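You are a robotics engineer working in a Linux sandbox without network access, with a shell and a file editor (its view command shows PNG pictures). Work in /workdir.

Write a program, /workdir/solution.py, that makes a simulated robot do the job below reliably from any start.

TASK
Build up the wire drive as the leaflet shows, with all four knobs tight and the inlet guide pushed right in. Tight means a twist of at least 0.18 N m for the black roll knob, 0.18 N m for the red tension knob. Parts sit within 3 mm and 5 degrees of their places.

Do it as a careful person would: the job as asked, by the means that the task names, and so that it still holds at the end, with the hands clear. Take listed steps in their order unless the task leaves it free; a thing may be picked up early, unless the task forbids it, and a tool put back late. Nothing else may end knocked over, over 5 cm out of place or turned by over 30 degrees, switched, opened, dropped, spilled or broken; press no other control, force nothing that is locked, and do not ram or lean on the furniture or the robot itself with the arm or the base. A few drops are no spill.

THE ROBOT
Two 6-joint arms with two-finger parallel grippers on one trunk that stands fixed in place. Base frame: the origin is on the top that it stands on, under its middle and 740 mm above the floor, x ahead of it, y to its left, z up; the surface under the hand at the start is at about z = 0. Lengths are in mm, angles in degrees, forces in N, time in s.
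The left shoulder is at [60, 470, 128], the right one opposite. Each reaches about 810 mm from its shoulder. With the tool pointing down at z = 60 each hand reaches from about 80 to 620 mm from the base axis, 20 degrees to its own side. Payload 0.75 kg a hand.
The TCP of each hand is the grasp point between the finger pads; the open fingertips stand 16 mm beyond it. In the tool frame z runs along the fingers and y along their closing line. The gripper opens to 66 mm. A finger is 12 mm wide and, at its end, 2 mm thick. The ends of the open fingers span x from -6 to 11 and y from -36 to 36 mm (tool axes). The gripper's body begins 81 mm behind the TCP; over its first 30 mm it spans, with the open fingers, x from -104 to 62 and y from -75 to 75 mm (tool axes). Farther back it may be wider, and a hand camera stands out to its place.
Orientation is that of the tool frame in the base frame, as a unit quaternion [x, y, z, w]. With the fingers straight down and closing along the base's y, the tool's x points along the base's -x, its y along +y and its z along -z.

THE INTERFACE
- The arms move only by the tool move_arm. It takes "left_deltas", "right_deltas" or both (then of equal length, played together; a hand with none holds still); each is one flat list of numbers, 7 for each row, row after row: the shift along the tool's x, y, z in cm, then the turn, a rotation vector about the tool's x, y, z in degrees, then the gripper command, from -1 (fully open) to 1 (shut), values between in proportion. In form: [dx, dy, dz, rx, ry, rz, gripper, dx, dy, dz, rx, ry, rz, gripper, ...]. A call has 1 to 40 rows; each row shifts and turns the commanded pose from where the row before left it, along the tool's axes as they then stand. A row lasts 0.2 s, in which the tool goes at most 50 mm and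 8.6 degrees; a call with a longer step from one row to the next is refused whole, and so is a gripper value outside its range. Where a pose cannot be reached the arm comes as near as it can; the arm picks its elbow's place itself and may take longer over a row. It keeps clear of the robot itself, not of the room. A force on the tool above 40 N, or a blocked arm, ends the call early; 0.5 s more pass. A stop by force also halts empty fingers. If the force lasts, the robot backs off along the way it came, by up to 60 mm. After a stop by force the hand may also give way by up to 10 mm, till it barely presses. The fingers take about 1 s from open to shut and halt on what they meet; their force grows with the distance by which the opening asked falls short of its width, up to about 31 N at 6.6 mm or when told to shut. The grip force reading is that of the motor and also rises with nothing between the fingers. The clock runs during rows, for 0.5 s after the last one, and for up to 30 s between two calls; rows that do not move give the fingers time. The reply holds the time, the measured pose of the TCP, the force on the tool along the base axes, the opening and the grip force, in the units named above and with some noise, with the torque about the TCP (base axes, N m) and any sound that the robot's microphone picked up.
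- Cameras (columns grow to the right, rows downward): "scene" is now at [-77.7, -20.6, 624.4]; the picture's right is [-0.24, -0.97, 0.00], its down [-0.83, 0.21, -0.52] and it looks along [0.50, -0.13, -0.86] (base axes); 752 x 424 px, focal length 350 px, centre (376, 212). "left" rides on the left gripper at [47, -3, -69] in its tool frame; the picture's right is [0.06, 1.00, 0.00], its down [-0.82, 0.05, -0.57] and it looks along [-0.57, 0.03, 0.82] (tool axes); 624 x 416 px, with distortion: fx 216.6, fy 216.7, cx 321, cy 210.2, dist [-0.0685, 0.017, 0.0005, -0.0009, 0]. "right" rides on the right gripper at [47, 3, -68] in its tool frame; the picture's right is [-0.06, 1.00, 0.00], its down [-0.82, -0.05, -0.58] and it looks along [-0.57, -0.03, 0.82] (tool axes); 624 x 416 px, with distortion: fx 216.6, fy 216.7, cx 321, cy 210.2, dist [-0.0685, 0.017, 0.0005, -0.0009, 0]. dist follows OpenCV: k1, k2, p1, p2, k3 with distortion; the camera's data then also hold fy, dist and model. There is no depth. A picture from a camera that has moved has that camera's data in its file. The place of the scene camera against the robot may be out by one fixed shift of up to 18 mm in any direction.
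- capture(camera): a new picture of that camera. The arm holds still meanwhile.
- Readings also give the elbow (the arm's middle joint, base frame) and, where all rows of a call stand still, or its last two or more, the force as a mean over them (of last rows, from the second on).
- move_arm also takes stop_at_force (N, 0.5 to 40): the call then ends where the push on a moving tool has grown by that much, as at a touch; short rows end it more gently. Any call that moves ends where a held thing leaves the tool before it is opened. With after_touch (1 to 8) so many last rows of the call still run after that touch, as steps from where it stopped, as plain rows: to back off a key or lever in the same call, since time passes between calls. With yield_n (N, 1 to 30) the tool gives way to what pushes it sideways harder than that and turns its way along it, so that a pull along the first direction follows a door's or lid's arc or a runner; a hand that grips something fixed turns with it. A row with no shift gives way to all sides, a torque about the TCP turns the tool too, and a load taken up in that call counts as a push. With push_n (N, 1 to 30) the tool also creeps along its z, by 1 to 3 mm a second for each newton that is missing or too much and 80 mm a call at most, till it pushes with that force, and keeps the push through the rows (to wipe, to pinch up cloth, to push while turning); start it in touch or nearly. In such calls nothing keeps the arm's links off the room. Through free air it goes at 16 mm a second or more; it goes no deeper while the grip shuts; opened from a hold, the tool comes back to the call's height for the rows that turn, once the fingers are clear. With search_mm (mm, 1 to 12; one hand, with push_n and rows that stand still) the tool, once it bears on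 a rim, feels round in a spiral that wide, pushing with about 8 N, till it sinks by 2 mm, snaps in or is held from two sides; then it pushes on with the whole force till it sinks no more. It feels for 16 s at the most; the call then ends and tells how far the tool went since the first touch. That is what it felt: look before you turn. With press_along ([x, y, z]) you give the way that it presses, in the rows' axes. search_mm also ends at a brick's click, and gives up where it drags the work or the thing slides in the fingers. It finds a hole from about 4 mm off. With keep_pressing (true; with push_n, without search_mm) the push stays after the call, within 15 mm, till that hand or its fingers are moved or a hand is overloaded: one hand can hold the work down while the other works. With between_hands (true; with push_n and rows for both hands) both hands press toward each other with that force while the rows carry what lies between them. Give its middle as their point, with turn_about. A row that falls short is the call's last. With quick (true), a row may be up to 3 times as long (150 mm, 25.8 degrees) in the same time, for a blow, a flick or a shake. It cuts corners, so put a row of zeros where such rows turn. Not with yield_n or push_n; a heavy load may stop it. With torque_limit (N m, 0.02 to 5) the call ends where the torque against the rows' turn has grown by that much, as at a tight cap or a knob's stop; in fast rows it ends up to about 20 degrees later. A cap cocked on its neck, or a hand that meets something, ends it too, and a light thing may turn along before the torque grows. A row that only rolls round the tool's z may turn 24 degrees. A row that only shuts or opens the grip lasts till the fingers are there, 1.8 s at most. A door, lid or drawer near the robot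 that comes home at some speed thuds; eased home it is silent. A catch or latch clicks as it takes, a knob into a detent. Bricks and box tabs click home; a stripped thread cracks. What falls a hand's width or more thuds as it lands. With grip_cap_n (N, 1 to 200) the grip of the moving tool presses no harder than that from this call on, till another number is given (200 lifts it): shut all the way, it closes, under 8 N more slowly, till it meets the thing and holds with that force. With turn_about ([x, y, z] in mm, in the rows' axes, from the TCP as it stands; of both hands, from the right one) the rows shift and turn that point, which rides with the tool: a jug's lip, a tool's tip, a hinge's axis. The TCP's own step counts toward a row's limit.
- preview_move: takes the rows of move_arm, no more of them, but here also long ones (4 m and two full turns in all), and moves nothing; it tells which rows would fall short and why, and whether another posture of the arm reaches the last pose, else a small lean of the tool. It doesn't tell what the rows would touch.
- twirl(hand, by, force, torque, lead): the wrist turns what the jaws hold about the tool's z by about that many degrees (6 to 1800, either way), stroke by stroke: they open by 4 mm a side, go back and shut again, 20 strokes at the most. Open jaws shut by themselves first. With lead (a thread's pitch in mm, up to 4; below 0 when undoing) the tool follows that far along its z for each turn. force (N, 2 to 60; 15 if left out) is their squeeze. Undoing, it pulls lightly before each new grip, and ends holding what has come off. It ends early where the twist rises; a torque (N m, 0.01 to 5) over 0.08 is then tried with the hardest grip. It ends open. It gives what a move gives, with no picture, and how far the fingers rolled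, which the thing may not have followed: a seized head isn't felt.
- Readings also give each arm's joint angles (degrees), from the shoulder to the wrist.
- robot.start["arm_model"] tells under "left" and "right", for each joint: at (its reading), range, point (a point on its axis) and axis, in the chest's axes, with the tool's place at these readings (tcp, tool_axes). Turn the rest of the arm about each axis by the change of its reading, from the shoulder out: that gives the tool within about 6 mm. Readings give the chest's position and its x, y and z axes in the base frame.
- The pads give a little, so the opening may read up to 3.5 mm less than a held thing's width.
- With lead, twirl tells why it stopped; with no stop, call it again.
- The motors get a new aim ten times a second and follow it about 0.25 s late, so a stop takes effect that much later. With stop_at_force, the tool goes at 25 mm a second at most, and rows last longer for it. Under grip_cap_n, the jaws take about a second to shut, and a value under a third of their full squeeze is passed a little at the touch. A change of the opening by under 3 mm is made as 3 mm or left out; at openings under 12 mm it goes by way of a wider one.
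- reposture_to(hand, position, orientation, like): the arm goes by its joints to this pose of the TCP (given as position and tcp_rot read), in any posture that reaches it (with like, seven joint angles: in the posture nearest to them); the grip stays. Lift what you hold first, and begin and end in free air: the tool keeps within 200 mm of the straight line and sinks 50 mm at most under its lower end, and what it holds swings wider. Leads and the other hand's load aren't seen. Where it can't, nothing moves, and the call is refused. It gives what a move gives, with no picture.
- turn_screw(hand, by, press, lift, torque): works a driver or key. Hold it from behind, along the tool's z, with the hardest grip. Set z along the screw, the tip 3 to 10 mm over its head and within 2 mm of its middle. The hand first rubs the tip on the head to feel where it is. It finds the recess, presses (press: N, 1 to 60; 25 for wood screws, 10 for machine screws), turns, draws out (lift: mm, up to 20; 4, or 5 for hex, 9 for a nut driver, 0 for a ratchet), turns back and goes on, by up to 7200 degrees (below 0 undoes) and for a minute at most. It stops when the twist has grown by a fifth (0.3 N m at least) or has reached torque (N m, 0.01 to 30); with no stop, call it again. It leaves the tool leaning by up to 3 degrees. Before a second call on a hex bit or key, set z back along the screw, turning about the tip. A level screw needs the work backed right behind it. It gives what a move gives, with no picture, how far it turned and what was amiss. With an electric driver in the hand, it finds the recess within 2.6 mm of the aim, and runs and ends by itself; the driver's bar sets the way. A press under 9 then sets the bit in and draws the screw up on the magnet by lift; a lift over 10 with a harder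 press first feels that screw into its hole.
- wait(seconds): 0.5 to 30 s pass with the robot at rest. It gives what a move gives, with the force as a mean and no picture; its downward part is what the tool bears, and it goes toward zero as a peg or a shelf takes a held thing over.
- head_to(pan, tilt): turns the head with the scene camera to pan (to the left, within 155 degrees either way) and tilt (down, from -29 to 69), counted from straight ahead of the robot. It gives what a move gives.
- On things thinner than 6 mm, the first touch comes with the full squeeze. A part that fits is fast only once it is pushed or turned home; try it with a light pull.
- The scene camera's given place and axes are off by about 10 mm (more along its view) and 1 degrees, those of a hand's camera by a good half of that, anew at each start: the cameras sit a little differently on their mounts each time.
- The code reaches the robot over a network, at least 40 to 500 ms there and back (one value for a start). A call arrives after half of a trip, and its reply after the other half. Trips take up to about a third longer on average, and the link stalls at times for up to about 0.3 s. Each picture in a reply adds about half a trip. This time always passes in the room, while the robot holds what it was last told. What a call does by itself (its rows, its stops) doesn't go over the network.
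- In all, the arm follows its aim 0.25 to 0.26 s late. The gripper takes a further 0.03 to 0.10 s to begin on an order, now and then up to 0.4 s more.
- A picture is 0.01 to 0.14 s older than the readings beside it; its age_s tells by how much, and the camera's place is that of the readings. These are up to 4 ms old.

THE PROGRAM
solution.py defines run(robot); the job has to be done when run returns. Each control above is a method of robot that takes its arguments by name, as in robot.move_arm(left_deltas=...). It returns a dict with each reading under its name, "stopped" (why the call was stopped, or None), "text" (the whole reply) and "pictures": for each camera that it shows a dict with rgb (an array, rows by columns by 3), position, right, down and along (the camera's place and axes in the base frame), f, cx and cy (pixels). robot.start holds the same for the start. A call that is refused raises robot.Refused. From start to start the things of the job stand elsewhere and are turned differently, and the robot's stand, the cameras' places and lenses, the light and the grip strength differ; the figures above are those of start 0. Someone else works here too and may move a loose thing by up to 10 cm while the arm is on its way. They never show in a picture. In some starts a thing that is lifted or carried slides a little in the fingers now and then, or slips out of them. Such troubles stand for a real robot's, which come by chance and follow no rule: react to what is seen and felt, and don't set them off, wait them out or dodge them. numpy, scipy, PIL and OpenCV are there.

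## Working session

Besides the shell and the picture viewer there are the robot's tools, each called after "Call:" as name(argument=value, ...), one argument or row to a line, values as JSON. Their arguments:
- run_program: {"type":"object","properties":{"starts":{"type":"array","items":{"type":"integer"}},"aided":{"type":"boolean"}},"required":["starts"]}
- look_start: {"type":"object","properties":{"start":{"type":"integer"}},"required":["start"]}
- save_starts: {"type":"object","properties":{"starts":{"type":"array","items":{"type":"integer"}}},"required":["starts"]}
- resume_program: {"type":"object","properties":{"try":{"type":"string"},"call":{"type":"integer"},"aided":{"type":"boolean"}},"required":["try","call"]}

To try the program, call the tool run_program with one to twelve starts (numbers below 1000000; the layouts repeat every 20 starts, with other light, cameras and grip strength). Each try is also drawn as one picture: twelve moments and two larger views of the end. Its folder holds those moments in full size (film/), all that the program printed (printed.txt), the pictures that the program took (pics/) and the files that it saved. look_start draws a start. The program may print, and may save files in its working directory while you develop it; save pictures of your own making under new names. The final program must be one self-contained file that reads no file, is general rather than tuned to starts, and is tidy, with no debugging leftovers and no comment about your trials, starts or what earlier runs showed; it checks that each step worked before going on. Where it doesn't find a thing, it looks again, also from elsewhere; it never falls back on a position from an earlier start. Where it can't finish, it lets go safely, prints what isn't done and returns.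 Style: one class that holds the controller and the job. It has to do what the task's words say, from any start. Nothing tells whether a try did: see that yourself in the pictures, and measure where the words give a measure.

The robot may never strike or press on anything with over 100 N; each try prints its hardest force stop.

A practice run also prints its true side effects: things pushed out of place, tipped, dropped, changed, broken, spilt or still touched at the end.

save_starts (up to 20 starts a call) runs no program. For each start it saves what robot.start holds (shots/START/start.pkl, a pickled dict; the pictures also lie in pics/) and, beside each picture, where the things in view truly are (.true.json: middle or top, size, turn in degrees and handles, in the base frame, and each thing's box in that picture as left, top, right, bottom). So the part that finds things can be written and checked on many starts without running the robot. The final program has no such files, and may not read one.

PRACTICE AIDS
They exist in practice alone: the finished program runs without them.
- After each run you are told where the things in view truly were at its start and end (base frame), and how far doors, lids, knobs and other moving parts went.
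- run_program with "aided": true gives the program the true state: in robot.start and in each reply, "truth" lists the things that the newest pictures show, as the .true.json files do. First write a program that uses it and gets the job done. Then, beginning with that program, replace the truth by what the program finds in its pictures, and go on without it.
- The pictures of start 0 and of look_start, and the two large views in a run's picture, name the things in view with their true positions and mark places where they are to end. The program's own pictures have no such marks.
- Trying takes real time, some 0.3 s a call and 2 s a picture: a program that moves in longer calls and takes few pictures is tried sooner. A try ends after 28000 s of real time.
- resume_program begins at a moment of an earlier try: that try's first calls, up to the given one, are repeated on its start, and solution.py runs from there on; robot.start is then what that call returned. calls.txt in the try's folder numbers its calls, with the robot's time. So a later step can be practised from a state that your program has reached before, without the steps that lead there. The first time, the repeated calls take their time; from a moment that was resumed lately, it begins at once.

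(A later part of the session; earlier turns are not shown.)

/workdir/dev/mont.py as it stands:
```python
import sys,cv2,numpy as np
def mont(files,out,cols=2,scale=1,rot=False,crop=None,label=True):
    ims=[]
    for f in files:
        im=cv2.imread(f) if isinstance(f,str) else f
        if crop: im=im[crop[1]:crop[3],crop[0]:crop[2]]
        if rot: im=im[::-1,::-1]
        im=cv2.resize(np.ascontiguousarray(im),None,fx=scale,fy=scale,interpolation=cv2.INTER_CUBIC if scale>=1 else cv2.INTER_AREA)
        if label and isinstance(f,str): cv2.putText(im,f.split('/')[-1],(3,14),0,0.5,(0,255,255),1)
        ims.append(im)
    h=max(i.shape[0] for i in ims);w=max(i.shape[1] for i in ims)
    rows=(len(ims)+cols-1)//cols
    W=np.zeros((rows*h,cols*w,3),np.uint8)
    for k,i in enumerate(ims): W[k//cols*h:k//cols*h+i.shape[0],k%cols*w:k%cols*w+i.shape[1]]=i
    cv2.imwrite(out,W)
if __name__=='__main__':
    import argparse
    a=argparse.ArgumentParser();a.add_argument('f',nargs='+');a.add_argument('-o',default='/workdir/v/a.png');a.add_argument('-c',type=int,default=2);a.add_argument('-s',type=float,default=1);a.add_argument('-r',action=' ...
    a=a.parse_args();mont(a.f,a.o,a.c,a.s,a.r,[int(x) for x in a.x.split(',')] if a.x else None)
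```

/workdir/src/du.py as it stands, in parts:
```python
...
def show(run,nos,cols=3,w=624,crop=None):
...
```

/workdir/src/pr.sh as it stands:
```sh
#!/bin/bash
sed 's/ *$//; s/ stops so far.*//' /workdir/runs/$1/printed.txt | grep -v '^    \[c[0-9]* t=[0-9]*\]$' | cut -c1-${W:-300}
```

Call:
run_program(
  starts=[22,26,4,5,7,8,9,11,12,15,16,19],
)

```text
start 22: the program ran to its end; ended at 1344 s after 694 calls; force stops 0; side effects: none; picture: runs/017_start22/film.png
truly, at the start (base frame, mm): centre guide middle [213.0, -22.0, 17.0], turned 108.0 degrees; inlet guide middle [213.0, 82.0, 8.0], turned 124.0 degrees; drive gear middle [330.0, 205.0, 12.0], turned -8.0 degrees; blue feed roll middle [431.0, 134.0, 7.0], turned 83.0 degrees; pressure arm middle [223.0, -149.0, 14.0], turned -85.0 degrees; drive gear middle [446.0, 25.0, 12.0], turned -158.0 degrees; blue feed roll middle [155.0, -30.0, 7.0], turned -169.0 degrees; pressure arm middle [431.0, -336.0, 14.0], turned -4.0 degrees; black roll knob middle [341.0, -294.0, 10.0], turned -112.0 degrees; red tension knob middle [336.0, -229.0, 14.0], turned -55.0 degrees; black roll knob middle [295.0, -360.0, 10.0], turned -68.0 degrees; red tension knob middle [171.0, -286.0, 14.0], turned -62.0 degrees; wire drive leaflet middle [625.0, -95.0, 133.0], turned -96.0 degrees
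truly, at the end (base frame, mm): centre guide middle [340.0, -100.0, 67.0], turned 89.0 degrees; inlet guide middle [340.0, -7.0, 69.0], turned -102.0 degrees; drive gear middle [320.0, -60.0, 64.0], turned -75.0 degrees; blue feed roll middle [320.0, -140.0, 69.0], turned -171.0 degrees; pressure arm middle [369.0, -139.0, 64.0], turned -90.0 degrees; drive gear middle [320.0, -140.0, 64.0], turned -122.0 degrees; blue feed roll middle [320.0, -61.0, 69.0], turned 177.0 degrees; pressure arm middle [369.0, -59.0, 64.0], turned -90.0 degrees; black roll knob middle [320.0, -60.0, 85.0], turned 89.0 degrees; red tension knob middle [384.0, -163.0, 86.0], turned 37.0 degrees; black roll knob middle [320.0, -140.0, 85.0], turned 120.0 degrees; red tension knob middle [384.0, -37.0, 86.0], turned -34.0 degrees

start 26: the program ran to its end; ended at 1623 s after 761 calls; force stops 0; side effects: none; picture: runs/017_start26/film.png
truly, at the start (base frame, mm): centre guide middle [85.0, 68.0, 17.0], turned 70.0 degrees; inlet guide middle [98.0, 214.0, 8.0], turned 60.0 degrees; drive gear middle [231.0, 155.0, 12.0], turned -24.0 degrees; blue feed roll middle [364.0, -186.0, 7.0], turned 9.0 degrees; pressure arm middle [212.0, -401.0, 14.0], turned -112.0 degrees; drive gear middle [21.0, 114.0, 12.0], turned -134.0 degrees; blue feed roll middle [334.0, 59.0, 7.0], turned 36.0 degrees; pressure arm middle [438.0, -444.0, 14.0], turned 76.0 degrees; black roll knob middle [246.0, -210.0, 10.0], turned 171.0 degrees; red tension knob middle [75.0, -139.0, 14.0], turned -48.0 degrees; black roll knob middle [277.0, -270.0, 10.0], turned -167.0 degrees; red tension knob middle [152.0, -198.0, 14.0], turned -81.0 degrees; wire drive leaflet middle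 [536.0, -43.0, 133.0], turned -91.0 degrees
truly, at the end (base frame, mm): centre guide middle [240.0, -50.0, 67.0], turned -88.0 degrees; inlet guide middle [240.0, 43.0, 69.0], turned -5.0 degrees; drive gear middle [219.0, -10.0, 64.0], turned -93.0 degrees; blue feed roll middle [220.0, -9.0, 69.0], turned 86.0 degrees; pressure arm middle [268.0, -90.0, 64.0], turned -90.0 degrees; drive gear middle [219.0, -90.0, 64.0], turned -76.0 degrees; blue feed roll middle [219.0, -90.0, 69.0], turned 77.0 degrees; pressure arm middle [269.0, -9.0, 64.0], turned -91.0 degrees; black roll knob middle [220.0, -10.0, 85.0], turned -71.0 degrees; red tension knob middle [284.0, -113.0, 86.0], turned 61.0 degrees; black roll knob middle [220.0, -90.0, 85.0], turned 37.0 degrees; red tension knob middle [284.0, 13.0, 86.0], turned 120.0 degrees

start 4: the program ran to its end; ended at 1366 s after 736 calls; force stops 0; side effects: none; picture: runs/017_start4/film.png
truly, at the start (base frame, mm): centre guide middle [101.0, 48.0, 17.0], turned -3.0 degrees; inlet guide middle [220.0, 134.0, 8.0], turned 86.0 degrees; drive gear middle [219.0, -42.0, 12.0], turned 134.0 degrees; blue feed roll middle [369.0, 114.0, 7.0], turned 60.0 degrees; pressure arm middle [181.0, -260.0, 14.0], turned 48.0 degrees; drive gear middle [446.0, -4.0, 12.0], turned 180.0 degrees; blue feed roll middle [484.0, 213.0, 7.0], turned -110.0 degrees; pressure arm middle [400.0, -428.0, 14.0], turned 66.0 degrees; black roll knob middle [368.0, -274.0, 10.0], turned 72.0 degrees; red tension knob middle [255.0, -130.0, 14.0], turned 18.0 degrees; black roll knob middle [269.0, -227.0, 10.0], turned 74.0 degrees; red tension knob middle [228.0, -370.0, 14.0], turned -63.0 degrees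; wire drive leaflet middle [636.0, -153.0, 133.0], turned -97.0 degrees
truly, at the end (base frame, mm): centre guide middle [340.0, -100.0, 67.0], turned 90.0 degrees; inlet guide middle [340.0, -7.0, 69.0], turned -58.0 degrees; drive gear middle [319.0, -60.0, 64.0], turned -137.0 degrees; blue feed roll middle [319.0, -60.0, 69.0], turned -6.0 degrees; pressure arm middle [369.0, -140.0, 64.0], turned -90.0 degrees; drive gear middle [320.0, -140.0, 64.0], turned -122.0 degrees; blue feed roll middle [319.0, -140.0, 69.0], turned -36.0 degrees; pressure arm middle [369.0, -60.0, 64.0], turned -90.0 degrees; black roll knob middle [320.0, -140.0, 85.0], turned -113.0 degrees; red tension knob middle [384.0, -37.0, 86.0], turned -155.0 degrees; black roll knob middle [320.0, -60.0, 85.0], turned -140.0 degrees; red tension knob middle [384.0, -163.0, 86.0], turned 179.0 degrees

start 5: the program ran to its end; ended at 651 s after 352 calls; force stops 0; side effects: none; picture: runs/017_start5/film.png
truly, at the start (base frame, mm): centre guide middle [167.0, 142.0, 17.0], turned 17.0 degrees; inlet guide middle [333.0, 146.0, 8.0], turned 112.0 degrees; drive gear middle [352.0, 336.0, 12.0], turned -158.0 degrees; blue feed roll middle [484.0, 63.0, 7.0], turned 157.0 degrees; pressure arm middle [200.0, -278.0, 14.0], turned 179.0 degrees; drive gear middle [218.0, -50.0, 12.0], turned 2.0 degrees; blue feed roll middle [152.0, 253.0, 7.0], turned 88.0 degrees; pressure arm middle [496.0, -388.0, 14.0], turned 115.0 degrees; black roll knob middle [380.0, -140.0, 10.0], turned 49.0 degrees; red tension knob middle [255.0, -105.0, 14.0], turned 1.0 degrees; black roll knob middle [349.0, -274.0, 10.0], turned 64.0 degrees; red tension knob middle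 [282.0, -195.0, 14.0], turned -40.0 degrees; wire drive leaflet middle [644.0, -41.0, 133.0], turned -96.0 degrees
truly, at the end (base frame, mm): centre guide middle [340.0, 0.0, 67.0], turned -88.0 degrees; inlet guide middle [333.0, 146.0, 8.0], turned 112.0 degrees; drive gear middle [319.0, 40.0, 64.0], turned 86.0 degrees; blue feed roll middle [319.0, 40.0, 69.0], turned 114.0 degrees; pressure arm middle [200.0, -278.0, 14.0], turned 179.0 degrees; drive gear middle [320.0, -40.0, 64.0], turned 73.0 degrees; blue feed roll middle [320.0, -39.0, 69.0], turned 167.0 degrees; pressure arm middle [496.0, -388.0, 14.0], turned 115.0 degrees; black roll knob middle [380.0, -140.0, 10.0], turned 49.0 degrees; red tension knob middle [255.0, -105.0, 14.0], turned 1.0 degrees; black roll knob middle [320.0, 40.0, 91.0], turned 88.0 degrees; red tension knob middle [282.0, -195.0, 14.0], turned -40.0 degrees

start 7: the program ran to its end; ended at 1637 s after 916 calls; force stops 1, the hardest at 58 N; side effects: none; picture: runs/017_start7/film.png
truly, at the start (base frame, mm): centre guide middle [313.0, 94.0, 17.0], turned 127.0 degrees; inlet guide middle [318.0, 159.0, 8.0], turned 68.0 degrees; drive gear middle [455.0, 58.0, 12.0], turned -74.0 degrees; blue feed roll middle [180.0, -63.0, 7.0], turned -103.0 degrees; pressure arm middle [512.0, -400.0, 14.0], turned -73.0 degrees; drive gear middle [414.0, 183.0, 12.0], turned 40.0 degrees; blue feed roll middle [149.0, 124.0, 7.0], turned 99.0 degrees; pressure arm middle [494.0, -37.0, 14.0], turned -90.0 degrees; black roll knob middle [466.0, -244.0, 10.0], turned -65.0 degrees; red tension knob middle [185.0, -139.0, 14.0], turned 110.0 degrees; black roll knob middle [342.0, -272.0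, 10.0], turned 98.0 degrees; red tension knob middle [166.0, -358.0, 14.0], turned 81.0 degrees; wire drive leaflet middle [659.0, -15.0, 133.0], turned -90.0 degrees
truly, at the end (base frame, mm): centre guide middle [340.0, -99.0, 67.0], turned -92.0 degrees; inlet guide middle [340.0, -7.0, 69.0], turned -32.0 degrees; drive gear middle [319.0, -140.0, 64.0], turned -108.0 degrees; blue feed roll middle [319.0, -60.0, 69.0], turned -13.0 degrees; pressure arm middle [368.0, -60.0, 64.0], turned -90.0 degrees; drive gear middle [319.0, -60.0, 64.0], turned -27.0 degrees; blue feed roll middle [319.0, -140.0, 69.0], turned 67.0 degrees; pressure arm middle [369.0, -139.0, 64.0], turned -90.0 degrees; black roll knob middle [320.0, -140.0, 85.0], turned 125.0 degrees; red tension knob middle [384.0, -37.0, 86.0], turned -59.0 degrees; black roll knob middle [320.0, -60.0, 85.0], turned -146.0 degrees; red tension knob middle [384.0, -163.0, 86.0], turned -170.0 degrees

start 8: the program ran to its end; ended at 2153 s after 957 calls; force stops 2, the hardest at 40 N; side effects: none; picture: runs/017_start8/film.png
truly, at the start (base frame, mm): centre guide middle [198.0, 32.0, 17.0], turned -58.0 degrees; inlet guide middle [275.0, 179.0, 8.0], turned 54.0 degrees; drive gear middle [174.0, 179.0, 12.0], turned -36.0 degrees; blue feed roll middle [311.0, 270.0, 7.0], turned -111.0 degrees; pressure arm middle [410.0, -293.0, 14.0], turned -24.0 degrees; drive gear middle [258.0, 369.0, 12.0], turned -165.0 degrees; blue feed roll middle [361.0, 355.0, 7.0], turned -144.0 degrees; pressure arm middle [442.0, -104.0, 14.0], turned 109.0 degrees; black roll knob middle [368.0, -166.0, 10.0], turned 165.0 degrees; red tension knob middle [252.0, -93.0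, 14.0], turned 24.0 degrees; black roll knob middle [296.0, -231.0, 10.0], turned 178.0 degrees; red tension knob middle [192.0, -243.0, 14.0], turned -90.0 degrees; wire drive leaflet middle [652.0, -68.0, 133.0], turned -87.0 degrees
truly, at the end (base frame, mm): centre guide middle [340.0, 0.0, 67.0], turned 89.0 degrees; inlet guide middle [340.0, 93.0, 69.0], turned -130.0 degrees; drive gear middle [320.0, 40.0, 64.0], turned -75.0 degrees; blue feed roll middle [320.0, -40.0, 69.0], turned 145.0 degrees; pressure arm middle [369.0, 40.0, 64.0], turned -90.0 degrees; drive gear middle [320.0, -40.0, 64.0], turned -114.0 degrees; blue feed roll middle [320.0, 40.0, 69.0], turned 124.0 degrees; pressure arm middle [369.0, -40.0, 64.0], turned -91.0 degrees; black roll knob middle [320.0, -40.0, 85.0], turned -89.0 degrees; red tension knob middle [384.0, -63.0, 86.0], turned -159.0 degrees; black roll knob middle [319.0, 40.0, 85.0], turned -101.0 degrees; red tension knob middle [384.0, 63.0, 86.0], turned -119.0 degrees

start 9: the program ran to its end; ended at 1462 s after 775 calls; force stops 0; side effects: none; picture: runs/017_start9/film.png
truly, at the start (base frame, mm): centre guide middle [219.0, 286.0, 17.0], turned -37.0 degrees; inlet guide middle [288.0, 209.0, 8.0], turned 59.0 degrees; drive gear middle [343.0, 313.0, 12.0], turned -84.0 degrees; blue feed roll middle [177.0, 81.0, 7.0], turned -27.0 degrees; pressure arm middle [191.0, -127.0, 14.0], turned -37.0 degrees; drive gear middle [155.0, 346.0, 12.0], turned 5.0 degrees; blue feed roll middle [463.0, 146.0, 7.0], turned 92.0 degrees; pressure arm middle [566.0, -246.0, 14.0], turned 70.0 degrees; black roll knob middle [362.0, -152.0, 10.0], turned -107.0 degrees; red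 tension knob middle [303.0, -116.0, 14.0], turned -66.0 degrees; black roll knob middle [253.0, -260.0, 10.0], turned 82.0 degrees; red tension knob middle [162.0, -207.0, 14.0], turned -18.0 degrees; wire drive leaflet middle [656.0, 37.0, 133.0], turned -87.0 degrees
truly, at the end (base frame, mm): centre guide middle [340.0, 50.0, 67.0], turned -90.0 degrees; inlet guide middle [340.0, 143.0, 69.0], turned -93.0 degrees; drive gear middle [319.0, 90.0, 64.0], turned -166.0 degrees; blue feed roll middle [320.0, 10.0, 69.0], turned -127.0 degrees; pressure arm middle [369.0, 90.0, 64.0], turned -90.0 degrees; drive gear middle [319.0, 10.0, 64.0], turned 90.0 degrees; blue feed roll middle [319.0, 91.0, 69.0], turned 18.0 degrees; pressure arm middle [369.0, 10.0, 64.0], turned -90.0 degrees; black roll knob middle [320.0, 90.0, 85.0], turned -21.0 degrees; red tension knob middle [384.0, -13.0, 86.0], turned 114.0 degrees; black roll knob middle [320.0, 10.0, 85.0], turned -79.0 degrees; red tension knob middle [384.0, 113.0, 86.0], turned 80.0 degrees

start 11: the program ran to its end; ended at 1343 s after 715 calls; force stops 0; side effects: none; picture: runs/017_start11/film.png
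truly, at the start (base frame, mm): centre guide middle [361.0, 155.0, 17.0], turned 105.0 degrees; inlet guide middle [250.0, 275.0, 8.0], turned 76.0 degrees; drive gear middle [417.0, 370.0, 12.0], turned -104.0 degrees; blue feed roll middle [218.0, 65.0, 7.0], turned -91.0 degrees; pressure arm middle [472.0, -319.0, 14.0], turned -101.0 degrees; drive gear middle [185.0, -38.0, 12.0], turned -122.0 degrees; blue feed roll middle [283.0, 179.0, 7.0], turned -116.0 degrees; pressure arm middle [103.0, -179.0, 14.0], turned -118.0 degrees; black roll knob middle [456.0, -95.0, 10.0], turned 109.0 degrees; red tension knob middle [254.0, -186.0, 14.0], turned 153.0 degrees; black roll knob middle [402.0, -235.0, 10.0], turned 141.0 degrees; red tension knob middle [260.0, -293.0, 14.0], turned -73.0 degrees; wire drive leaflet middle [626.0, -3.0, 133.0], turned -92.0 degrees
truly, at the end (base frame, mm): centre guide middle [340.0, 0.0, 67.0], turned 91.0 degrees; inlet guide middle [340.0, 93.0, 69.0], turned 2.0 degrees; drive gear middle [320.0, 40.0, 64.0], turned 163.0 degrees; blue feed roll middle [319.0, -40.0, 69.0], turned 175.0 degrees; pressure arm middle [368.0, 40.0, 64.0], turned -90.0 degrees; drive gear middle [319.0, -40.0, 64.0], turned -167.0 degrees; blue feed roll middle [320.0, 40.0, 69.0], turned 163.0 degrees; pressure arm middle [369.0, -40.0, 64.0], turned -89.0 degrees; black roll knob middle [320.0, -40.0, 85.0], turned -57.0 degrees; red tension knob middle [384.0, 63.0, 86.0], turned 121.0 degrees; black roll knob middle [319.0, 40.0, 85.0], turned -19.0 degrees; red tension knob middle [384.0, -63.0, 86.0], turned 113.0 degrees

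start 12: the program ran to its end; ended at 1495 s after 842 calls; force stops 0; side effects: none; picture: runs/017_start12/film.png
truly, at the start (base frame, mm): centre guide middle [80.0, 69.0, 17.0], turned 18.0 degrees; inlet guide middle [344.0, 288.0, 8.0], turned 96.0 degrees; drive gear middle [474.0, 147.0, 12.0], turned 136.0 degrees; blue feed roll middle [404.0, -175.0, 7.0], turned 39.0 degrees; pressure arm middle [130.0, -189.0, 14.0], turned -86.0 degrees; drive gear middle [321.0, 212.0, 12.0], turned 16.0 degrees; blue feed roll middle [167.0, 58.0, 7.0], turned 83.0 degrees; pressure arm middle [348.0, -336.0, 14.0], turned 12.0 degrees; black roll knob middle [237.0, -112.0, 10.0], turned 54.0 degrees; red tension knob middle [169.0, -70.0, 14.0], turned 106.0 degrees; black roll knob middle [340.0, -236.0, 10.0], turned 16.0 degrees; red tension knob middle [233.0, -257.0, 14.0], turned -104.0 degrees; wire drive leaflet middle [656.0, -46.0, 133.0], turned -90.0 degrees
truly, at the end (base frame, mm): centre guide middle [340.0, 0.0, 67.0], turned 90.0 degrees; inlet guide middle [340.0, 93.0, 69.0], turned 1.0 degrees; drive gear middle [320.0, 40.0, 64.0], turned 47.0 degrees; blue feed roll middle [319.0, 41.0, 69.0], turned 120.0 degrees; pressure arm middle [369.0, 40.0, 64.0], turned -90.0 degrees; drive gear middle [320.0, -40.0, 64.0], turned -77.0 degrees; blue feed roll middle [319.0, -39.0, 69.0], turned 171.0 degrees; pressure arm middle [369.0, -40.0, 64.0], turned -89.0 degrees; black roll knob middle [319.0, 40.0, 85.0], turned -119.0 degrees; red tension knob middle [384.0, -63.0, 86.0], turned -124.0 degrees; black roll knob middle [320.0, -40.0, 85.0], turned -148.0 degrees; red tension knob middle [384.0, 63.0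, 86.0], turned -138.0 degrees

start 15: the program ran to its end; ended at 495 s after 259 calls; force stops 0; side effects: none; picture: runs/017_start15/film.png
truly, at the start (base frame, mm): centre guide middle [215.0, 5.0, 17.0], turned -45.0 degrees; inlet guide middle [235.0, 288.0, 8.0], turned 107.0 degrees; drive gear middle [253.0, 147.0, 12.0], turned -168.0 degrees; blue feed roll middle [352.0, 182.0, 7.0], turned 159.0 degrees; pressure arm middle [453.0, -201.0, 14.0], turned -38.0 degrees; drive gear middle [588.0, 208.0, 12.0], turned 25.0 degrees; blue feed roll middle [154.0, -60.0, 7.0], turned 144.0 degrees; pressure arm middle [415.0, -372.0, 14.0], turned 78.0 degrees; black roll knob middle [252.0, -132.0, 10.0], turned 168.0 degrees; red tension knob middle [301.0, -151.0, 14.0], turned 94.0 degrees; black roll knob middle [294.0, -235.0, 10.0], turned -99.0 degrees; red tension knob middle [232.0, -311.0, 14.0], turned -74.0 degrees; wire drive leaflet middle [631.0, -100.0, 133.0], turned -86.0 degrees
truly, at the end (base frame, mm): centre guide middle [340.0, 0.0, 67.0], turned 88.0 degrees; inlet guide middle [235.0, 288.0, 8.0], turned 107.0 degrees; drive gear middle [319.0, 40.0, 64.0], turned 104.0 degrees; blue feed roll middle [352.0, 182.0, 7.0], turned 159.0 degrees; pressure arm middle [453.0, -201.0, 14.0], turned -38.0 degrees; drive gear middle [588.0, 208.0, 12.0], turned 25.0 degrees; blue feed roll middle [154.0, -60.0, 7.0], turned 144.0 degrees; pressure arm middle [415.0, -372.0, 14.0], turned 78.0 degrees; black roll knob middle [252.0, -132.0, 10.0], turned 168.0 degrees; red tension knob middle [301.0, -151.0, 14.0], turned 94.0 degrees; black roll knob middle [294.0, -235.0, 10.0], turned -99.0 degrees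; red tension knob middle [232.0, -311.0, 14.0], turned -74.0 degrees

start 16: the program ran to its end; ended at 1558 s after 756 calls; force stops 0; side effects: none; picture: runs/017_start16/film.png
truly, at the start (base frame, mm): centre guide middle [284.0, 217.0, 17.0], turned -90.0 degrees; inlet guide middle [223.0, 288.0, 8.0], turned 80.0 degrees; drive gear middle [312.0, 327.0, 12.0], turned 74.0 degrees; blue feed roll middle [229.0, 41.0, 7.0], turned -174.0 degrees; pressure arm middle [204.0, -51.0, 14.0], turned -90.0 degrees; drive gear middle [378.0, 157.0, 12.0], turned -35.0 degrees; blue feed roll middle [99.0, 20.0, 7.0], turned -108.0 degrees; pressure arm middle [544.0, -350.0, 14.0], turned 142.0 degrees; black roll knob middle [399.0, -181.0, 10.0], turned -45.0 degrees; red tension knob middle [247.0, -180.0, 14.0], turned -145.0 degrees; black roll knob middle [406.0, -305.0, 10.0], turned -85.0 degrees; red tension knob middle [147.0, -219.0, 14.0], turned -66.0 degrees; wire drive leaflet middle [596.0, -53.0, 133.0], turned -99.0 degrees
truly, at the end (base frame, mm): centre guide middle [340.0, 0.0, 67.0], turned 90.0 degrees; inlet guide middle [340.0, 93.0, 69.0], turned -18.0 degrees; drive gear middle [320.0, -40.0, 64.0], turned -13.0 degrees; blue feed roll middle [319.0, 41.0, 69.0], turned 101.0 degrees; pressure arm middle [368.0, 40.0, 64.0], turned -90.0 degrees; drive gear middle [319.0, 40.0, 64.0], turned -128.0 degrees; blue feed roll middle [320.0, -39.0, 69.0], turned -44.0 degrees; pressure arm middle [369.0, -40.0, 64.0], turned -89.0 degrees; black roll knob middle [319.0, 40.0, 85.0], turned 35.0 degrees; red tension knob middle [384.0, 63.0, 86.0], turned -177.0 degrees; black roll knob middle [319.0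, -40.0, 85.0], turned 113.0 degrees; red tension knob middle [384.0, -63.0, 86.0], turned 125.0 degrees

start 19: the program ran to its end; ended at 1564 s after 839 calls; force stops 2, the hardest at 59 N; side effects: none; picture: runs/017_start19/film.png
truly, at the start (base frame, mm): centre guide middle [186.0, 1.0, 17.0], turned -22.0 degrees; inlet guide middle [99.0, 30.0, 8.0], turned 60.0 degrees; drive gear middle [418.0, -35.0, 12.0], turned 105.0 degrees; blue feed roll middle [134.0, -78.0, 7.0], turned -114.0 degrees; pressure arm middle [423.0, -447.0, 14.0], turned -137.0 degrees; drive gear middle [258.0, 159.0, 12.0], turned -22.0 degrees; blue feed roll middle [366.0, 52.0, 7.0], turned -63.0 degrees; pressure arm middle [49.0, -236.0, 14.0], turned 173.0 degrees; black roll knob middle [263.0, -293.0, 10.0], turned -32.0 degrees; red tension knob middle [125.0, -159.0, 14.0], turned -41.0 degrees; black roll knob middle [177.0, -243.0, 10.0], turned -72.0 degrees; red tension knob middle [258.0, -420.0, 14.0], turned 16.0 degrees; wire drive leaflet middle [603.0, -151.0, 133.0], turned -89.0 degrees
truly, at the end (base frame, mm): centre guide middle [290.0, -100.0, 67.0], turned -90.0 degrees; inlet guide middle [290.0, -7.0, 69.0], turned 3.0 degrees; drive gear middle [269.0, -60.0, 64.0], turned 164.0 degrees; blue feed roll middle [269.0, -140.0, 69.0], turned -178.0 degrees; pressure arm middle [349.0, -60.0, 64.0], turned 90.0 degrees; drive gear middle [269.0, -140.0, 64.0], turned -31.0 degrees; blue feed roll middle [270.0, -60.0, 69.0], turned 7.0 degrees; pressure arm middle [319.0, -140.0, 64.0], turned -89.0 degrees; black roll knob middle [270.0, -60.0, 85.0], turned 163.0 degrees; red tension knob middle [334.0, -163.0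, 86.0], turned -20.0 degrees; black roll knob middle [270.0, -140.0, 85.0], turned 120.0 degrees; red tension knob middle [334.0, -37.0, 86.0], turned -151.0 degrees; wire drive leaflet middle [603.0, -151.0, 133.0], turned -89.0 degrees
```

```bash
cd /workdir/src; for s in 22 26 4 5 7 8 9 11 12 15 16 19; do echo "=== $s"; ./pr.sh 017_start$s | grep -n -E "^[a-zA-Z]|SETBACK|no plan|loose \[\]|Traceback|force" | cut -c1-220; done
```

```text
=== 22
28:  #30 loose []
290:The drive is built.
291:END
=== 26
67:  #49 loose []
246:red knob: the part sits badly in the fingers
247:  #115 SETBACK
310:The drive is built.
311:END
=== 4
297:The drive is built.
298:END
=== 5
97:black knob: the fingers did not get hold of the part
98:  #65 SETBACK
101:black knob: a pose is out of reach of the right arm
102:  #67 SETBACK
105:black knob: a pose is out of reach of the right arm
106:  #69 SETBACK
109:black knob: a pose is out of reach of the right arm
110:  #71 SETBACK
113:black knob: a pose is out of reach of the right arm
114:  #73 SETBACK
117:black knob: a pose is out of reach of the right arm
118:  #75 SETBACK
121:black knob: a pose is out of reach of the right arm
122:  #77 SETBACK
125:black knob: a pose is out of reach of the right arm
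126:  #79 SETBACK
127:Stopped: the black knob could not be fitted.
128:Not fitted: black knob, black knob, pressure arm, pressure arm, red knob, red knob, inlet guide.
129:END
=== 7
24:  #25 loose []
43:  #33 loose []
46:  #35 loose []
49:  #37 loose []
52:  #39 loose []
55:  #41 loose []
58:  #43 loose []
61:  #45 loose []
64:  #47 loose []
67:  #49 loose []
70:  #51 loose []
175:black knob: the fingers did not get hold of the part
176:  #91 SETBACK
250:    [c670 t=1194] row 9 (right hand): the force on the tool passed its limit at 58 N (the readings are from after the stop)
305:red knob: the fingers did not get hold of the part
306:  #139 SETBACK
351:The drive is built.
352:END
=== 8
21:  #29 loose []
195:pressure arm: a pose is out of reach of the right arm
196:  #87 SETBACK
222:    [c594 t=1311] row 3 (left hand): the force on the tool passed its limit at 40 N (the readings are from after the stop)
226:    [c604 t=1327] row 3 (left hand): the force on the tool passed its limit at 40 N (the readings are from after the stop)
245:pressure arm: the part sits badly in the fingers
246:  #110 SETBACK
374:The drive is built.
375:END
=== 9
173:    [c443 t=834] row 18 (right hand): the force on the tool changed by as much as was asked; the commanded pose now lies on the row's line, as far along as the tool got
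199:pressure arm: the part is not seen to be home
200:  #103 SETBACK
307:inlet guide: the part is not seen to be home
308:  #145 SETBACK
317:The drive is built.
318:END
=== 11
275:The drive is built.
276:END
=== 12
21:centre guide: the part is not in the fingers
22:  #31 SETBACK
101:black knob: the fingers did not get hold of the part
102:  #68 SETBACK
105:black knob: a pose is out of reach of the right arm
106:  #70 SETBACK
109:black knob: a pose is out of reach of the right arm
110:  #72 SETBACK
113:black knob: a pose is out of reach of the right arm
114:  #74 SETBACK
117:black knob: a pose is out of reach of the right arm
118:  #76 SETBACK
317:inlet guide: the part is not seen to be home
318:  #142 SETBACK
327:The drive is built.
328:END
=== 15
49:  #46 no plan
59:  #55 no plan
69:  #64 no plan
79:  #73 no plan
80:Stopped: the gear could not be fitted.
81:Not fitted: gear, feed roll, feed roll, black knob, black knob, pressure arm, pressure arm, red knob, red knob, inlet guide.
82:END
=== 16
212:red knob: the fingers did not get hold of the part
213:  #105 SETBACK
292:The drive is built.
293:END
=== 19
182:    [c473 t=912] row 9 (right hand): the force on the tool passed its limit at 59 N (the readings are from after the stop)
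184:    [c475 t=919] row 30 (right hand): the force on the tool passed its limit at 47 N (the readings are from after the stop)
274:inlet guide: the part is not seen to be home
275:  #120 SETBACK
284:inlet guide: the part is not seen to be home
285:  #125 SETBACK
296:  #135 no plan
306:  #144 no plan
316:  #153 no plan
326:  #162 no plan
327:Stopped: the inlet guide could not be fitted.
328:Not fitted: inlet guide.
329:END
```

```bash
cd /workdir/src; ./pr.sh 017_start5 | sed -n 80,108p; echo; ./pr.sh 017_start12 | sed -n 10,30p;  ./pr.sh 017_start12 | sed -n 88,125p
```

```text
  #59 == STEP black knob [-20.5  40.   75. ] t=489
  #59 plan right black knob cost 1.7 fit tilt 0 [ 346.36 -274.91   24.2 ] [314.13  40.75  98.99]
  #60 loose [('black knob', array([ 346.33, -273.7 ,    0.38]), 0, 0.79)]
  #60 at grasp [0.2  0.66 0.01 0.08 0.16 0.27]
  #61 held black knob share 0.68 [ 0.59 -0.07  0.22 -0.01 -0.01  0.01] w 28.4
  #62 held black knob share 0.76 [-0.36  0.03  0.27  0.08  0.05 -0.  ] w 28.4
  #63 held black knob share 0.73 [-0.08 -0.02  0.16  0.05 -0.05  0.  ] w 28.4
  #63 lined [ 0.76  0.7  10.81 -0.04  0.15  0.11] 1.0
  #63 lined [-0.87  0.1  12.29 -0.12  0.3  -0.08] 0.9
    [c277 t=556] the right: [0.3, 0.2, -1.1]
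  #64 held black knob share 0.60 [-1.01  0.07 -1.37  0.03 -0.14 -0.01] w 28.1
  #64 pressed [-0.67 -0.03  8.37  0.41  3.79 -5.08] [-6.2, -19.8, 11.5]
  #64 pulled 0.1 [-3.8, -16.1, -6.9]
  #65 seated 6.3 share 0.51
    [c286 t=573] row 6 (right hand): the arm was blocked (hand on something outside)
    [c289 t=579] row 3 (right hand): the arm was blocked (hand on something outside)
  #65 at grasp [-16.73 -35.88  -1.69   1.23  -0.31  -4.7 ]
black knob: the fingers did not get hold of the part
  #65 SETBACK
  #66 seated 6.6 share 0.52
  #67 seated 6.6 share 0.50
black knob: a pose is out of reach of the right arm
  #67 SETBACK
  #68 seated 6.7 share 0.60
  #69 seated 6.6 share 0.53
black knob: a pose is out of reach of the right arm
  #69 SETBACK
  #70 seated 6.5 share 0.55
  #71 seated 6.5 share 0.58

  #24 at grasp [-0.84 -0.25 -0.38 -0.05  0.2  -0.13]
  #25 held centre guide share 0.95 [-0.14 -0.13  0.32 -0.17 -0.73  0.35] w 14.9
  #26 held centre guide share 1.00 [-0.11 -0.03 -0.35  0.11  0.75 -0.53] w 14.9
  #26 set down [219.94  -1.     0.09   0.06   0.62 179.74] [-0.2, -0.2, 6.8]
  #27 loose [('centre guide', array([220.04,  -1.2 ,   0.02]), 180, 0.75)]
  #27 plan right centre guide cost 0.7 fit tilt 0 [216.64  -1.19  33.52] [337.49  -3.32  83.01]
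  #28 loose [('centre guide', array([221.16,  -1.52,  -0.29]), 0, 0.59)]
  #28 at grasp [-0.57 -0.53  1.54 -0.01  0.    0.26]
  #29 held centre guide share 0.97 [-0.28  0.03  0.59 -0.18  0.35  0.71] w 33.0
  #30 held centre guide share 0.92 [ 0.16 -0.12 -0.15  0.01 -0.01 -0.1 ] w 33.0
    [c115 t=206] row 5 (right hand): the held thing left the tool
centre guide: the part is not in the fingers
  #31 SETBACK
  #32 seated 0.2 share 0.92
  #33 seated -0.1 share 0.91
  #33 at grasp [ 0.23  0.38 -0.88  0.23  0.12 -0.  ]
  #34 seated -0.6 share 0.97
  #34 == STEP gear [-20.5  40.   52. ] t=226
  #34 plan left gear cost 0.0 fit tilt 0 [481.46 149.2   28.88] [320.87  33.57  80.94]
  #35 loose [('gear', array([475.64, 141.82,   0.49]), 0, 0.79)]
  #35 at grasp [ 0.37  0.63 -0.46  0.12  0.07 -0.06]
  #63 at grasp [-0.65  0.03  0.62 -0.07  0.02  0.41]
  #64 held black knob share 0.67 [ 0.76 -0.04 -0.6  -0.03  0.1   0.  ] w 28.7
  #65 held black knob share 0.76 [-0.25  0.05  0.16  0.08  0.19  0.01] w 28.7
  #66 held black knob share 0.71 [-0.01  0.01 -0.01  0.13  0.08  0.  ] w 28.7
  #66 lined [ 0.09 -0.27 11.68  0.22  0.02  0.09] 0.3
    [c298 t=522] the right: [0.3, 0.3, -1.6]
  #67 held black knob share 0.74 [-0.27  0.07 -1.7  -0.04 -0.24  0.  ] w 28.1
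  #67 pressed [-1.2  -0.23  8.37 -0.27  1.67 -0.23] [-6.2, -20.3, 11.8]
  #67 pulled 0.1 [-4.0, -16.2, -8.6]
  #68 seated 6.3 share 0.50
    [c307 t=538] row 6 (right hand): the arm was blocked (hand on something outside)
    [c310 t=543] row 4 (right hand): the arm was blocked (hand on something outside)
  #68 at grasp [-13.45 -34.24  -7.37   1.66   0.8   -3.8 ]
black knob: the fingers did not get hold of the part
  #68 SETBACK
  #69 seated 7.1 share 0.51
  #70 seated 7.0 share 0.49
black knob: a pose is out of reach of the right arm
  #70 SETBACK
  #71 seated 6.6 share 0.56
  #72 seated 7.2 share 0.59
black knob: a pose is out of reach of the right arm
  #72 SETBACK
  #73 seated 6.8 share 0.56
  #74 seated 6.9 share 0.58
black knob: a pose is out of reach of the right arm
  #74 SETBACK
  #75 seated 6.2 share 0.54
  #76 seated 7.2 share 0.60
black knob: a pose is out of reach of the right arm
  #76 SETBACK
  #77 seated 7.1 share 0.57
  #78 seated 6.7 share 0.55
  #78 at grasp [ 0.41 -0.54 -0.1   0.17  0.35  0.06]
  #78 stroke roll 165 [4.9, 9.7, 0.1] 28.1 28.7
  #79 seated 5.9 share 0.64
  #79 at grasp [ 0.15 -0.16  2.03 -0.01  0.17  0.22]
  #79 stroke roll 164 [-0.2, 0.3, 5.0] 28.7 28.3
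```

```bash
cd /workdir/src; W=420 ./pr.sh 017_start15 | sed -n 1,62p
```

```text
  #0 drive 0.76 leaflet 0.81
   #3 drive left 0.76 innov [ 2.78  4.02 -4.9   0.69 -1.3  -1.14] W [334.53  -1.96  -0.04  -0.98]
   #4 drive left 0.68 innov [ 2.13  0.91  0.1   0.39 -0.15  0.1 ] W [335.23  -2.5   -0.07   0.66]
  #11 calibrated left [0.76 0.68 0.79 0.73 0.83 0.89 0.79 0.72 0.8 ]
   #14 drive right 0.77 innov [ 3.69 11.23 -0.12  1.3  -0.14  1.37] W [335.16  -3.72  -0.86  -0.07]
  #22 calibrated right [0.77 0.78 0.89 0.88 0.89 0.87 0.82 0.73 0.87]
  #23 survey {'gear'} [('pressur', 460.0, -192.0, 0.87), ('pressur', 398.0, -373.0, 0.86), ('centre ', 209.0, 2.0, 0.91), ('gear', 247.0, 147.0, 0.87), ('inlet g', 226.0, 297.0, 0.83), ('red kno', 228.0, -318.0, 0.73), ('red kno', 296.0, -155.0, 0.68), ('black k', 247.0, -137.0, 0.66), ('black k', 291.0, -240.0, 0.65), ('feed ro', 149.0, -66.0, 0.55), ('feed ro', 349.0, 184.0, 0.5)]
  #24 survey left 400 330 {'gear'} 11
  #25 survey left 430 120 {'gear'} 11
  #26 survey left 220 60 {'gear'} 11
  #27 survey left 130 200 {'gear'} 11
  #28 survey right 400 330 {'gear'} 11
  #29 survey right 430 120 {'gear'} 11
  #30 survey right 220 60 {'gear'} 11
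  #31 survey right 130 200 {'gear'} 11
  #31 == STEP centre guide [ 0.  0. 50.] t=189
  #31 plan right centre guide cost 0.7 fit tilt 0 [215.44   5.87  32.63] [335.27  -1.42  82.44]
  #32 loose [('centre guide', array([213.03,   3.87,  -0.32]), 46, 0.91)]
  #32 at grasp [ 0.12 -0.56 -0.01  0.21  0.22 -0.04]
  #33 held centre guide share 0.91 [-0.13  0.11 -0.39 -0.11 -0.07 -0.03] w 32.8
  #34 held centre guide share 0.81 [-0.43 -0.07  4.7   0.08  1.69 -0.29] w 32.8
  #35 held centre guide share 0.78 [-0.25  0.03  0.49  0.16  0.27 -0.23] w 32.8
  #35 lined [-0.16  0.79 11.07  0.34  0.08  0.23] 0.8
    [c124 t=239] the right: [-1.6, -0.4, -0.2]
  #36 held centre guide share 0.77 [-0.05 -0.04  0.62 -0.01 -0.13  0.2 ] w 32.8
  #36 pressed [ 0.19 -0.22  0.34  0.01  1.68 -0.75] [9.2, 5.0, 10.1]
  #37 seated -0.6 share 0.83
  #37 == STEP gear [-20.5  40.   52. ] t=245
  #37 plan left gear cost 0.0 fit tilt 0 [253.79 144.92  28.72] [318.16  35.22  80.11]
  #38 loose [('gear', array([250.67, 145.8 ,  -0.04]), 0, 0.72)]
  #38 at grasp [ 0.82  0.01 -0.14  0.19  0.11  0.23]
  #39 held gear share 0.71 [-0.13  0.02 -0.34  0.   -0.18  0.01] w 20.9
  #40 held gear share 0.55 [ 0.08  0.03 -0.1  -0.01  0.1   0.01] w 20.9
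  #41 held gear share 0.57 [-0.11  0.03  0.15  0.13  0.15  0.01] w 20.9
  #41 lined [ 0.92 -1.13 34.9  -0.11 -0.12 -0.45] 1.5
  #41 lined [ 1.25 -0.8  34.27  0.14 -0.2  -0.37] 1.5
  #41 lined [-0.26  0.27 34.69 -0.1  -0.12 -0.29] 0.4
    [c159 t=307] the left: [0.1, 0.4, -0.4]
  #42 held gear share 0.45 [ 0.13  0.06 -1.24  0.13  1.12  0.02] w 20.9
  #42 pressed [-1.02  0.38  1.86  0.15  0.19 -1.48] [3.1, -5.4, 8.4]
  #43 held gear share 0.40 [ 0.2   0.02 -0.23  0.02 -0.16  0.01] w 20.9
  #43 worked 5 [-0.97  0.44  1.84  0.3  -0.13 -0.98] [1.0, -5.0, 6.0]
  #44 held gear share 0.39 [ 0.09 -0.03 -0.3   0.14  0.4  -0.02] w 20.9
  #44 worked 8 [-0.56  0.5   1.87  0.95 -1.27 -1.1 ] [-2.1, -1.7, 8.6]
  #45 held gear share 0.43 [-0.15 -0.08  0.    0.26  1.93 -0.04] w 20.9
  #45 worked 10 [-0.89  0.28  2.06  1.6  -0.39 -0.99] [-2.4, 0.4, 7.5]
  #46 seated 0.0 share 0.52
  #46 == STEP gear [-20.5 -40.   52. ] t=326
  #46 no plan
  #47 survey {'gear'} [('pressur', 460.0, -192.0, 0.87), ('pressur', 398.0, -373.0, 0.87), ('inlet g', 227.0, 297.0, 0.82), ('red kno', 228.0, -318.0, 0.73), ('red kno', 296.0, -155.0, 0.68), ('black k', 248.0, -137.0, 0.67), ('black k', 291.0, -240.0, 0.64), ('feed ro', 149.0, -66.0, 0.55), ('feed ro', 349.0, 184.0, 0.49)]
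  #48 survey left 400 330 {'gear'} 9
  #49 survey left 430 120 {'gear'} 9
  #50 survey left 220 60 {'gear'} 9
  #51 survey left 130 200 {'gear'} 9
  #52 survey right 400 330 {'gear'} 9
  #53 survey right 430 120 {'gear'} 9
  #54 survey right 220 60 {'gear'} 9
  #55 survey right 130 200 {'gear'} 9
  #55 no plan
  #56 survey {'gear'} [('pressur', 398.0, -373.0, 0.87), ('pressur', 460.0, -192.0, 0.87), ('inlet g', 227.0, 297.0, 0.83), ('red kno', 228.0, -318.0, 0.74), ('red kno', 296.0, -155.0, 0.69), ('black k', 247.0, -137.0, 0.66), ('black k', 291.0, -240.0, 0.65), ('feed ro', 149.0, -66.0, 0.55), ('feed ro', 349.0, 184.0, 0.49)]
  #57 survey left 400 330 {'gear'} 9
  #58 survey left 430 120 {'gear'} 9
```

```bash
cd /workdir/src; ./pr.sh 017_start19 | sed -n '160,205p;260,300p'
```

```text
  #79 at grasp [-0.49 -0.12 -0.11  0.12 -0.12 -0.14]
  #80 held pressure arm share 0.84 [ 0.07  0.15  0.22 -0.63 -0.04  0.14] w 23.6
  #81 held pressure arm share 0.75 [-0.16 -0.05  0.2  -0.09  0.59 -0.17] w 23.6
  #82 held pressure arm share 0.81 [ 0.05 -0.04 -0.24 -0.14 -0.19  0.02] w 23.6
  #82 lined [ 0.27 -0.84 33.    0.38 -0.3  -0.19] 0.9
  #82 lined [ 0.13  0.5  31.84 -0.04 -0.02  0.2 ] 0.5
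    [c439 t=840] the right: [-0.5, 0.2, -1.2]
  #83 held pressure arm share 0.78 [ 0.46  0.05 -1.25  0.26 -0.58 -0.08] w 23.6
  #83 pressed [-0.31  0.52  0.7   0.04  0.43  0.72] [-1.6, -4.8, 9.2]
  #84 seated 1.0 share 0.78
  #84 == STEP red knob [44. 63. 72.] t=846
  #84 plan right red knob cost 1.2 fit tilt 0 [ 259.65 -418.44   25.39] [339.13 -37.4   96.05]
  #85 loose [('red knob', array([ 258.81, -420.36,   -0.14]), 0, 0.69)]
  #85 at grasp [-0.43  0.39 -0.82 -0.05 -0.22 -0.18]
  #86 held red knob share 0.70 [ 0.11  0.06  0.9  -0.04  0.13  0.  ] w 25.1
  #87 held red knob share 0.82 [-0.3  -0.01 -0.15  0.19  0.14 -0.  ] w 25.1
  #88 held red knob share 0.81 [-0.07 -0.02 -0.01  0.08  0.05  0.  ] w 25.1
  #88 lined [-0.18  0.15 10.79  0.14  0.48  0.31] 0.2
    [c467 t=902] the right: [0.2, 0.3, -1.7]
  #89 held red knob share 0.70 [-0.26  0.06 -1.2   0.06 -0.22 -0.01] w 25.1
  #89 pressed [-0.82  0.08  7.95  0.17  1.88 -0.48] [0.3, -8.6, 17.0]
  #89 pulled 0.1 [-0.8, -8.0, -9.3]
    [c473 t=912] row 9 (right hand): the force on the tool passed its limit at 59 N (the readings are from after the stop)
  #90 seated 6.5 share 0.72
    [c475 t=919] row 30 (right hand): the force on the tool passed its limit at 47 N (the readings are from after the stop)
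  #90 at grasp [-0.47  0.4   0.05 -0.19 -0.11 -0.17]
  #90 stroke roll 165 [0.2, 1.4, 5.0] 25.7 33.0
  #91 seated 6.6 share 0.73
  #91 at grasp [ 0.52  0.54 -1.81 -0.28  0.21  0.04]
  #91 stroke roll 165 [-3.3, -3.8, 2.3] 25.1 33.1
  #92 seated 5.6 share 0.72
  #92 at grasp [ 1.06  0.13  0.72 -0.03  0.17  0.07]
  #92 stroke roll 165 [-5.2, -6.3, 1.8] 25.1 32.8
  #93 seated 4.3 share 0.70
  #93 at grasp [-0.41 -0.54 -0.84  0.06 -0.16 -0.04]
  #93 stroke roll 165 [1.8, 1.8, 1.3] 25.7 33.0
  #94 seated 3.2 share 0.74
  #94 at grasp [ 0.3   0.5  -1.11 -0.3  -0.15  0.21]
  #94 stroke roll 165 [-1.3, -0.7, 0.9] 25.7 32.9
  #95 seated 2.2 share 0.74
  #95 at grasp [ 0.11 -0.26  0.09  0.32  0.16 -0.1 ]
  #95 stroke roll 165 [4.4, 3.9, -3.4] 25.7 33.3
  #96 seated 1.2 share 0.70
  #96 at grasp [ 0.05 -0.18 -0.24 -0.37  0.08 -0.26]
    [c535 t=1043] row 14 (right hand): the torque grew by the amount asked
  #96 stroke roll -4 [1.8, 2.7, 1.5] 25.1 33.1
  #115 held inlet guide share 0.88 [ 0.07 -0.03 -0.16 -0.08  0.21  0.12] w 17.1
  #116 held inlet guide share 0.92 [ 0.1   0.01 -0.08 -0.19 -0.23 -0.37] w 17.1
  #116 lined [-0.79 32.   -2.15  0.14  0.22  0.07] 2.3
  #116 lined [-1.46 33.36 -3.21  0.3   0.39  0.04] 3.5
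  #116 lined [-1.42 30.95 -0.71  0.45  0.02 -0.22] 1.6
  #116 lined [-0.75 29.92  0.13 -0.04  0.05  0.03] 0.5
    [c683 t=1315] the left: [0.2, -3.4, 0.3]
  #117 held inlet guide share 0.54 [ 2.54  0.05 -1.02  0.1  -1.58  0.28] w 17.1
  #117 pressed [0.05 1.41 0.67 0.77 1.54 0.99] [-0.1, 16.5, 1.3]
  #118 held inlet guide share 0.63 [ 0.43  0.01 -0.47  0.11 -0.39  0.22] w 17.1
  #118 worked 14 [-0.02  1.69  0.48  0.85  1.91  0.77] [-0.4, 16.3, 3.4]
  #119 held inlet guide share 0.61 [ 2.1   0.06 -1.21  0.09 -0.58  0.  ] w 17.1
  #119 worked 20 [0.14 1.6  0.15 0.75 1.96 0.5 ] [-5.8, 27.4, 5.1]
  #120 seated 1.3 share 0.38
inlet guide: the part is not seen to be home
  #120 SETBACK
  #121 seated 1.3 share 0.58
  #122 seated 1.3 share 0.54
  #122 at grasp [ 1.52 -1.39  0.94  0.08  0.07  0.08]
  #123 held inlet guide share 0.49 [ 0.26  0.2  -0.14 -0.14  0.5  -0.34] w 14.9
  #123 worked 14 [ 0.86 -2.22 -4.48  2.44  0.62  0.46] [-8.3, 20.9, 7.9]
  #124 held inlet guide share 0.45 [-4.75 -0.2  -3.01  0.16 13.45  0.23] w 14.9
  #124 worked 20 [ 0.8  -6.44 -6.64  3.16  1.08  0.52] [-10.4, 28.0, 9.7]
  #125 seated 1.3 share 0.24
inlet guide: the part is not seen to be home
  #125 SETBACK
  #126 seated 20.0 share 0.28
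  #127 survey {'inlet guide'} []
  #128 survey left 400 330 {'inlet guide'} 0
  #129 survey left 430 120 {'inlet guide'} 0
  #130 survey left 220 60 {'inlet guide'} 0
  #131 survey left 130 200 {'inlet guide'} 0
  #132 survey right 400 330 {'inlet guide'} 0
  #133 survey right 430 120 {'inlet guide'} 0
  #134 survey right 220 60 {'inlet guide'} 0
  #135 survey right 130 200 {'inlet guide'} 0
  #135 no plan
  #136 survey {'inlet guide'} []
  #137 survey left 400 330 {'inlet guide'} 0
  #138 survey left 430 120 {'inlet guide'} 0
  #139 survey left 220 60 {'inlet guide'} 0
```

```bash
cd /workdir/src; W=700 ./pr.sh 017_start19 | sed -n '7,8p;138,161p'; python - <<'EOF'
from du import *
show('017_start19',[23,70,71,72,73,74,75,76,77],3)
EOF
```

```text
  #19 == STEP centre guide [ 0.  0. 50.] t=106
  #19 plan right centre guide cost 1.5 fit tilt 12 [190.8    5.15  34.8 ] [ 294.78 -100.48   83.66]
  #72   twist 0.17 roll 51
  #72   twist 0.22 roll 55
  #72   twist 0.29 roll 58
  #72   twist 0.30 roll 62
  #72   twist 0.34 roll 66
  #72   twist 0.41 roll 70
  #72 == STEP pressure arm [44. 40. 50.] t=717
  #72 plan right pressure arm cost 3.6 fit tilt 0 [ 449.49 -448.98   21.42] [339.26 -84.78  70.  ]
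  #73 loose [('pressure arm', array([ 435.12, -460.15,   -0.6 ]), 133, 0.45)]
  #73 at grasp [-0.18 -0.17  1.26 -0.05 -0.01 -0.01]
  #74 held pressure arm share 0.85 [-0.22  0.01  0.79 -0.05  0.08  0.4 ] w 23.6
  #75 held pressure arm share 0.88 [-0.16  0.17  0.06 -0.16  0.02  0.04] w 23.6
  #76 held pressure arm share 0.87 [ 0.1   0.02 -0.15 -0.06  0.1   0.03] w 23.6
  #76 lined [ 0.23 -1.12 32.98  0.   -0.07 -0.15] 1.2
  #76 lined [-0.05 -0.65 31.06 -0.08  0.16  0.09] 0.7
    [c409 t=777] the right: [-0.2, 0.2, -0.9]
  #77 held pressure arm share 0.70 [ 0.44 -0.1  -0.93  0.02 -0.   -0.26] w 23.6
  #77 pressed [ 0.27 -0.54  0.55 -0.03 -0.13 -0.01] [4.4, 2.0, 8.5]
  #78 seated 0.3 share 0.67
  #78 == STEP pressure arm [ 44. -40.  50.] t=783
  #78 plan right pressure arm cost 4.3 fit tilt 15 [  79.78 -253.65   21.42] [ 338.9  -104.75   69.82]
  #79 loose [('pressure arm', array([  49.77, -248.35,   -0.  ]), -98, 0.93)]
  #79 at grasp [-0.49 -0.12 -0.11  0.12 -0.12 -0.14]
  #80 held pressure arm share 0.84 [ 0.07  0.15  0.22 -0.63 -0.04  0.14] w 23.6
```

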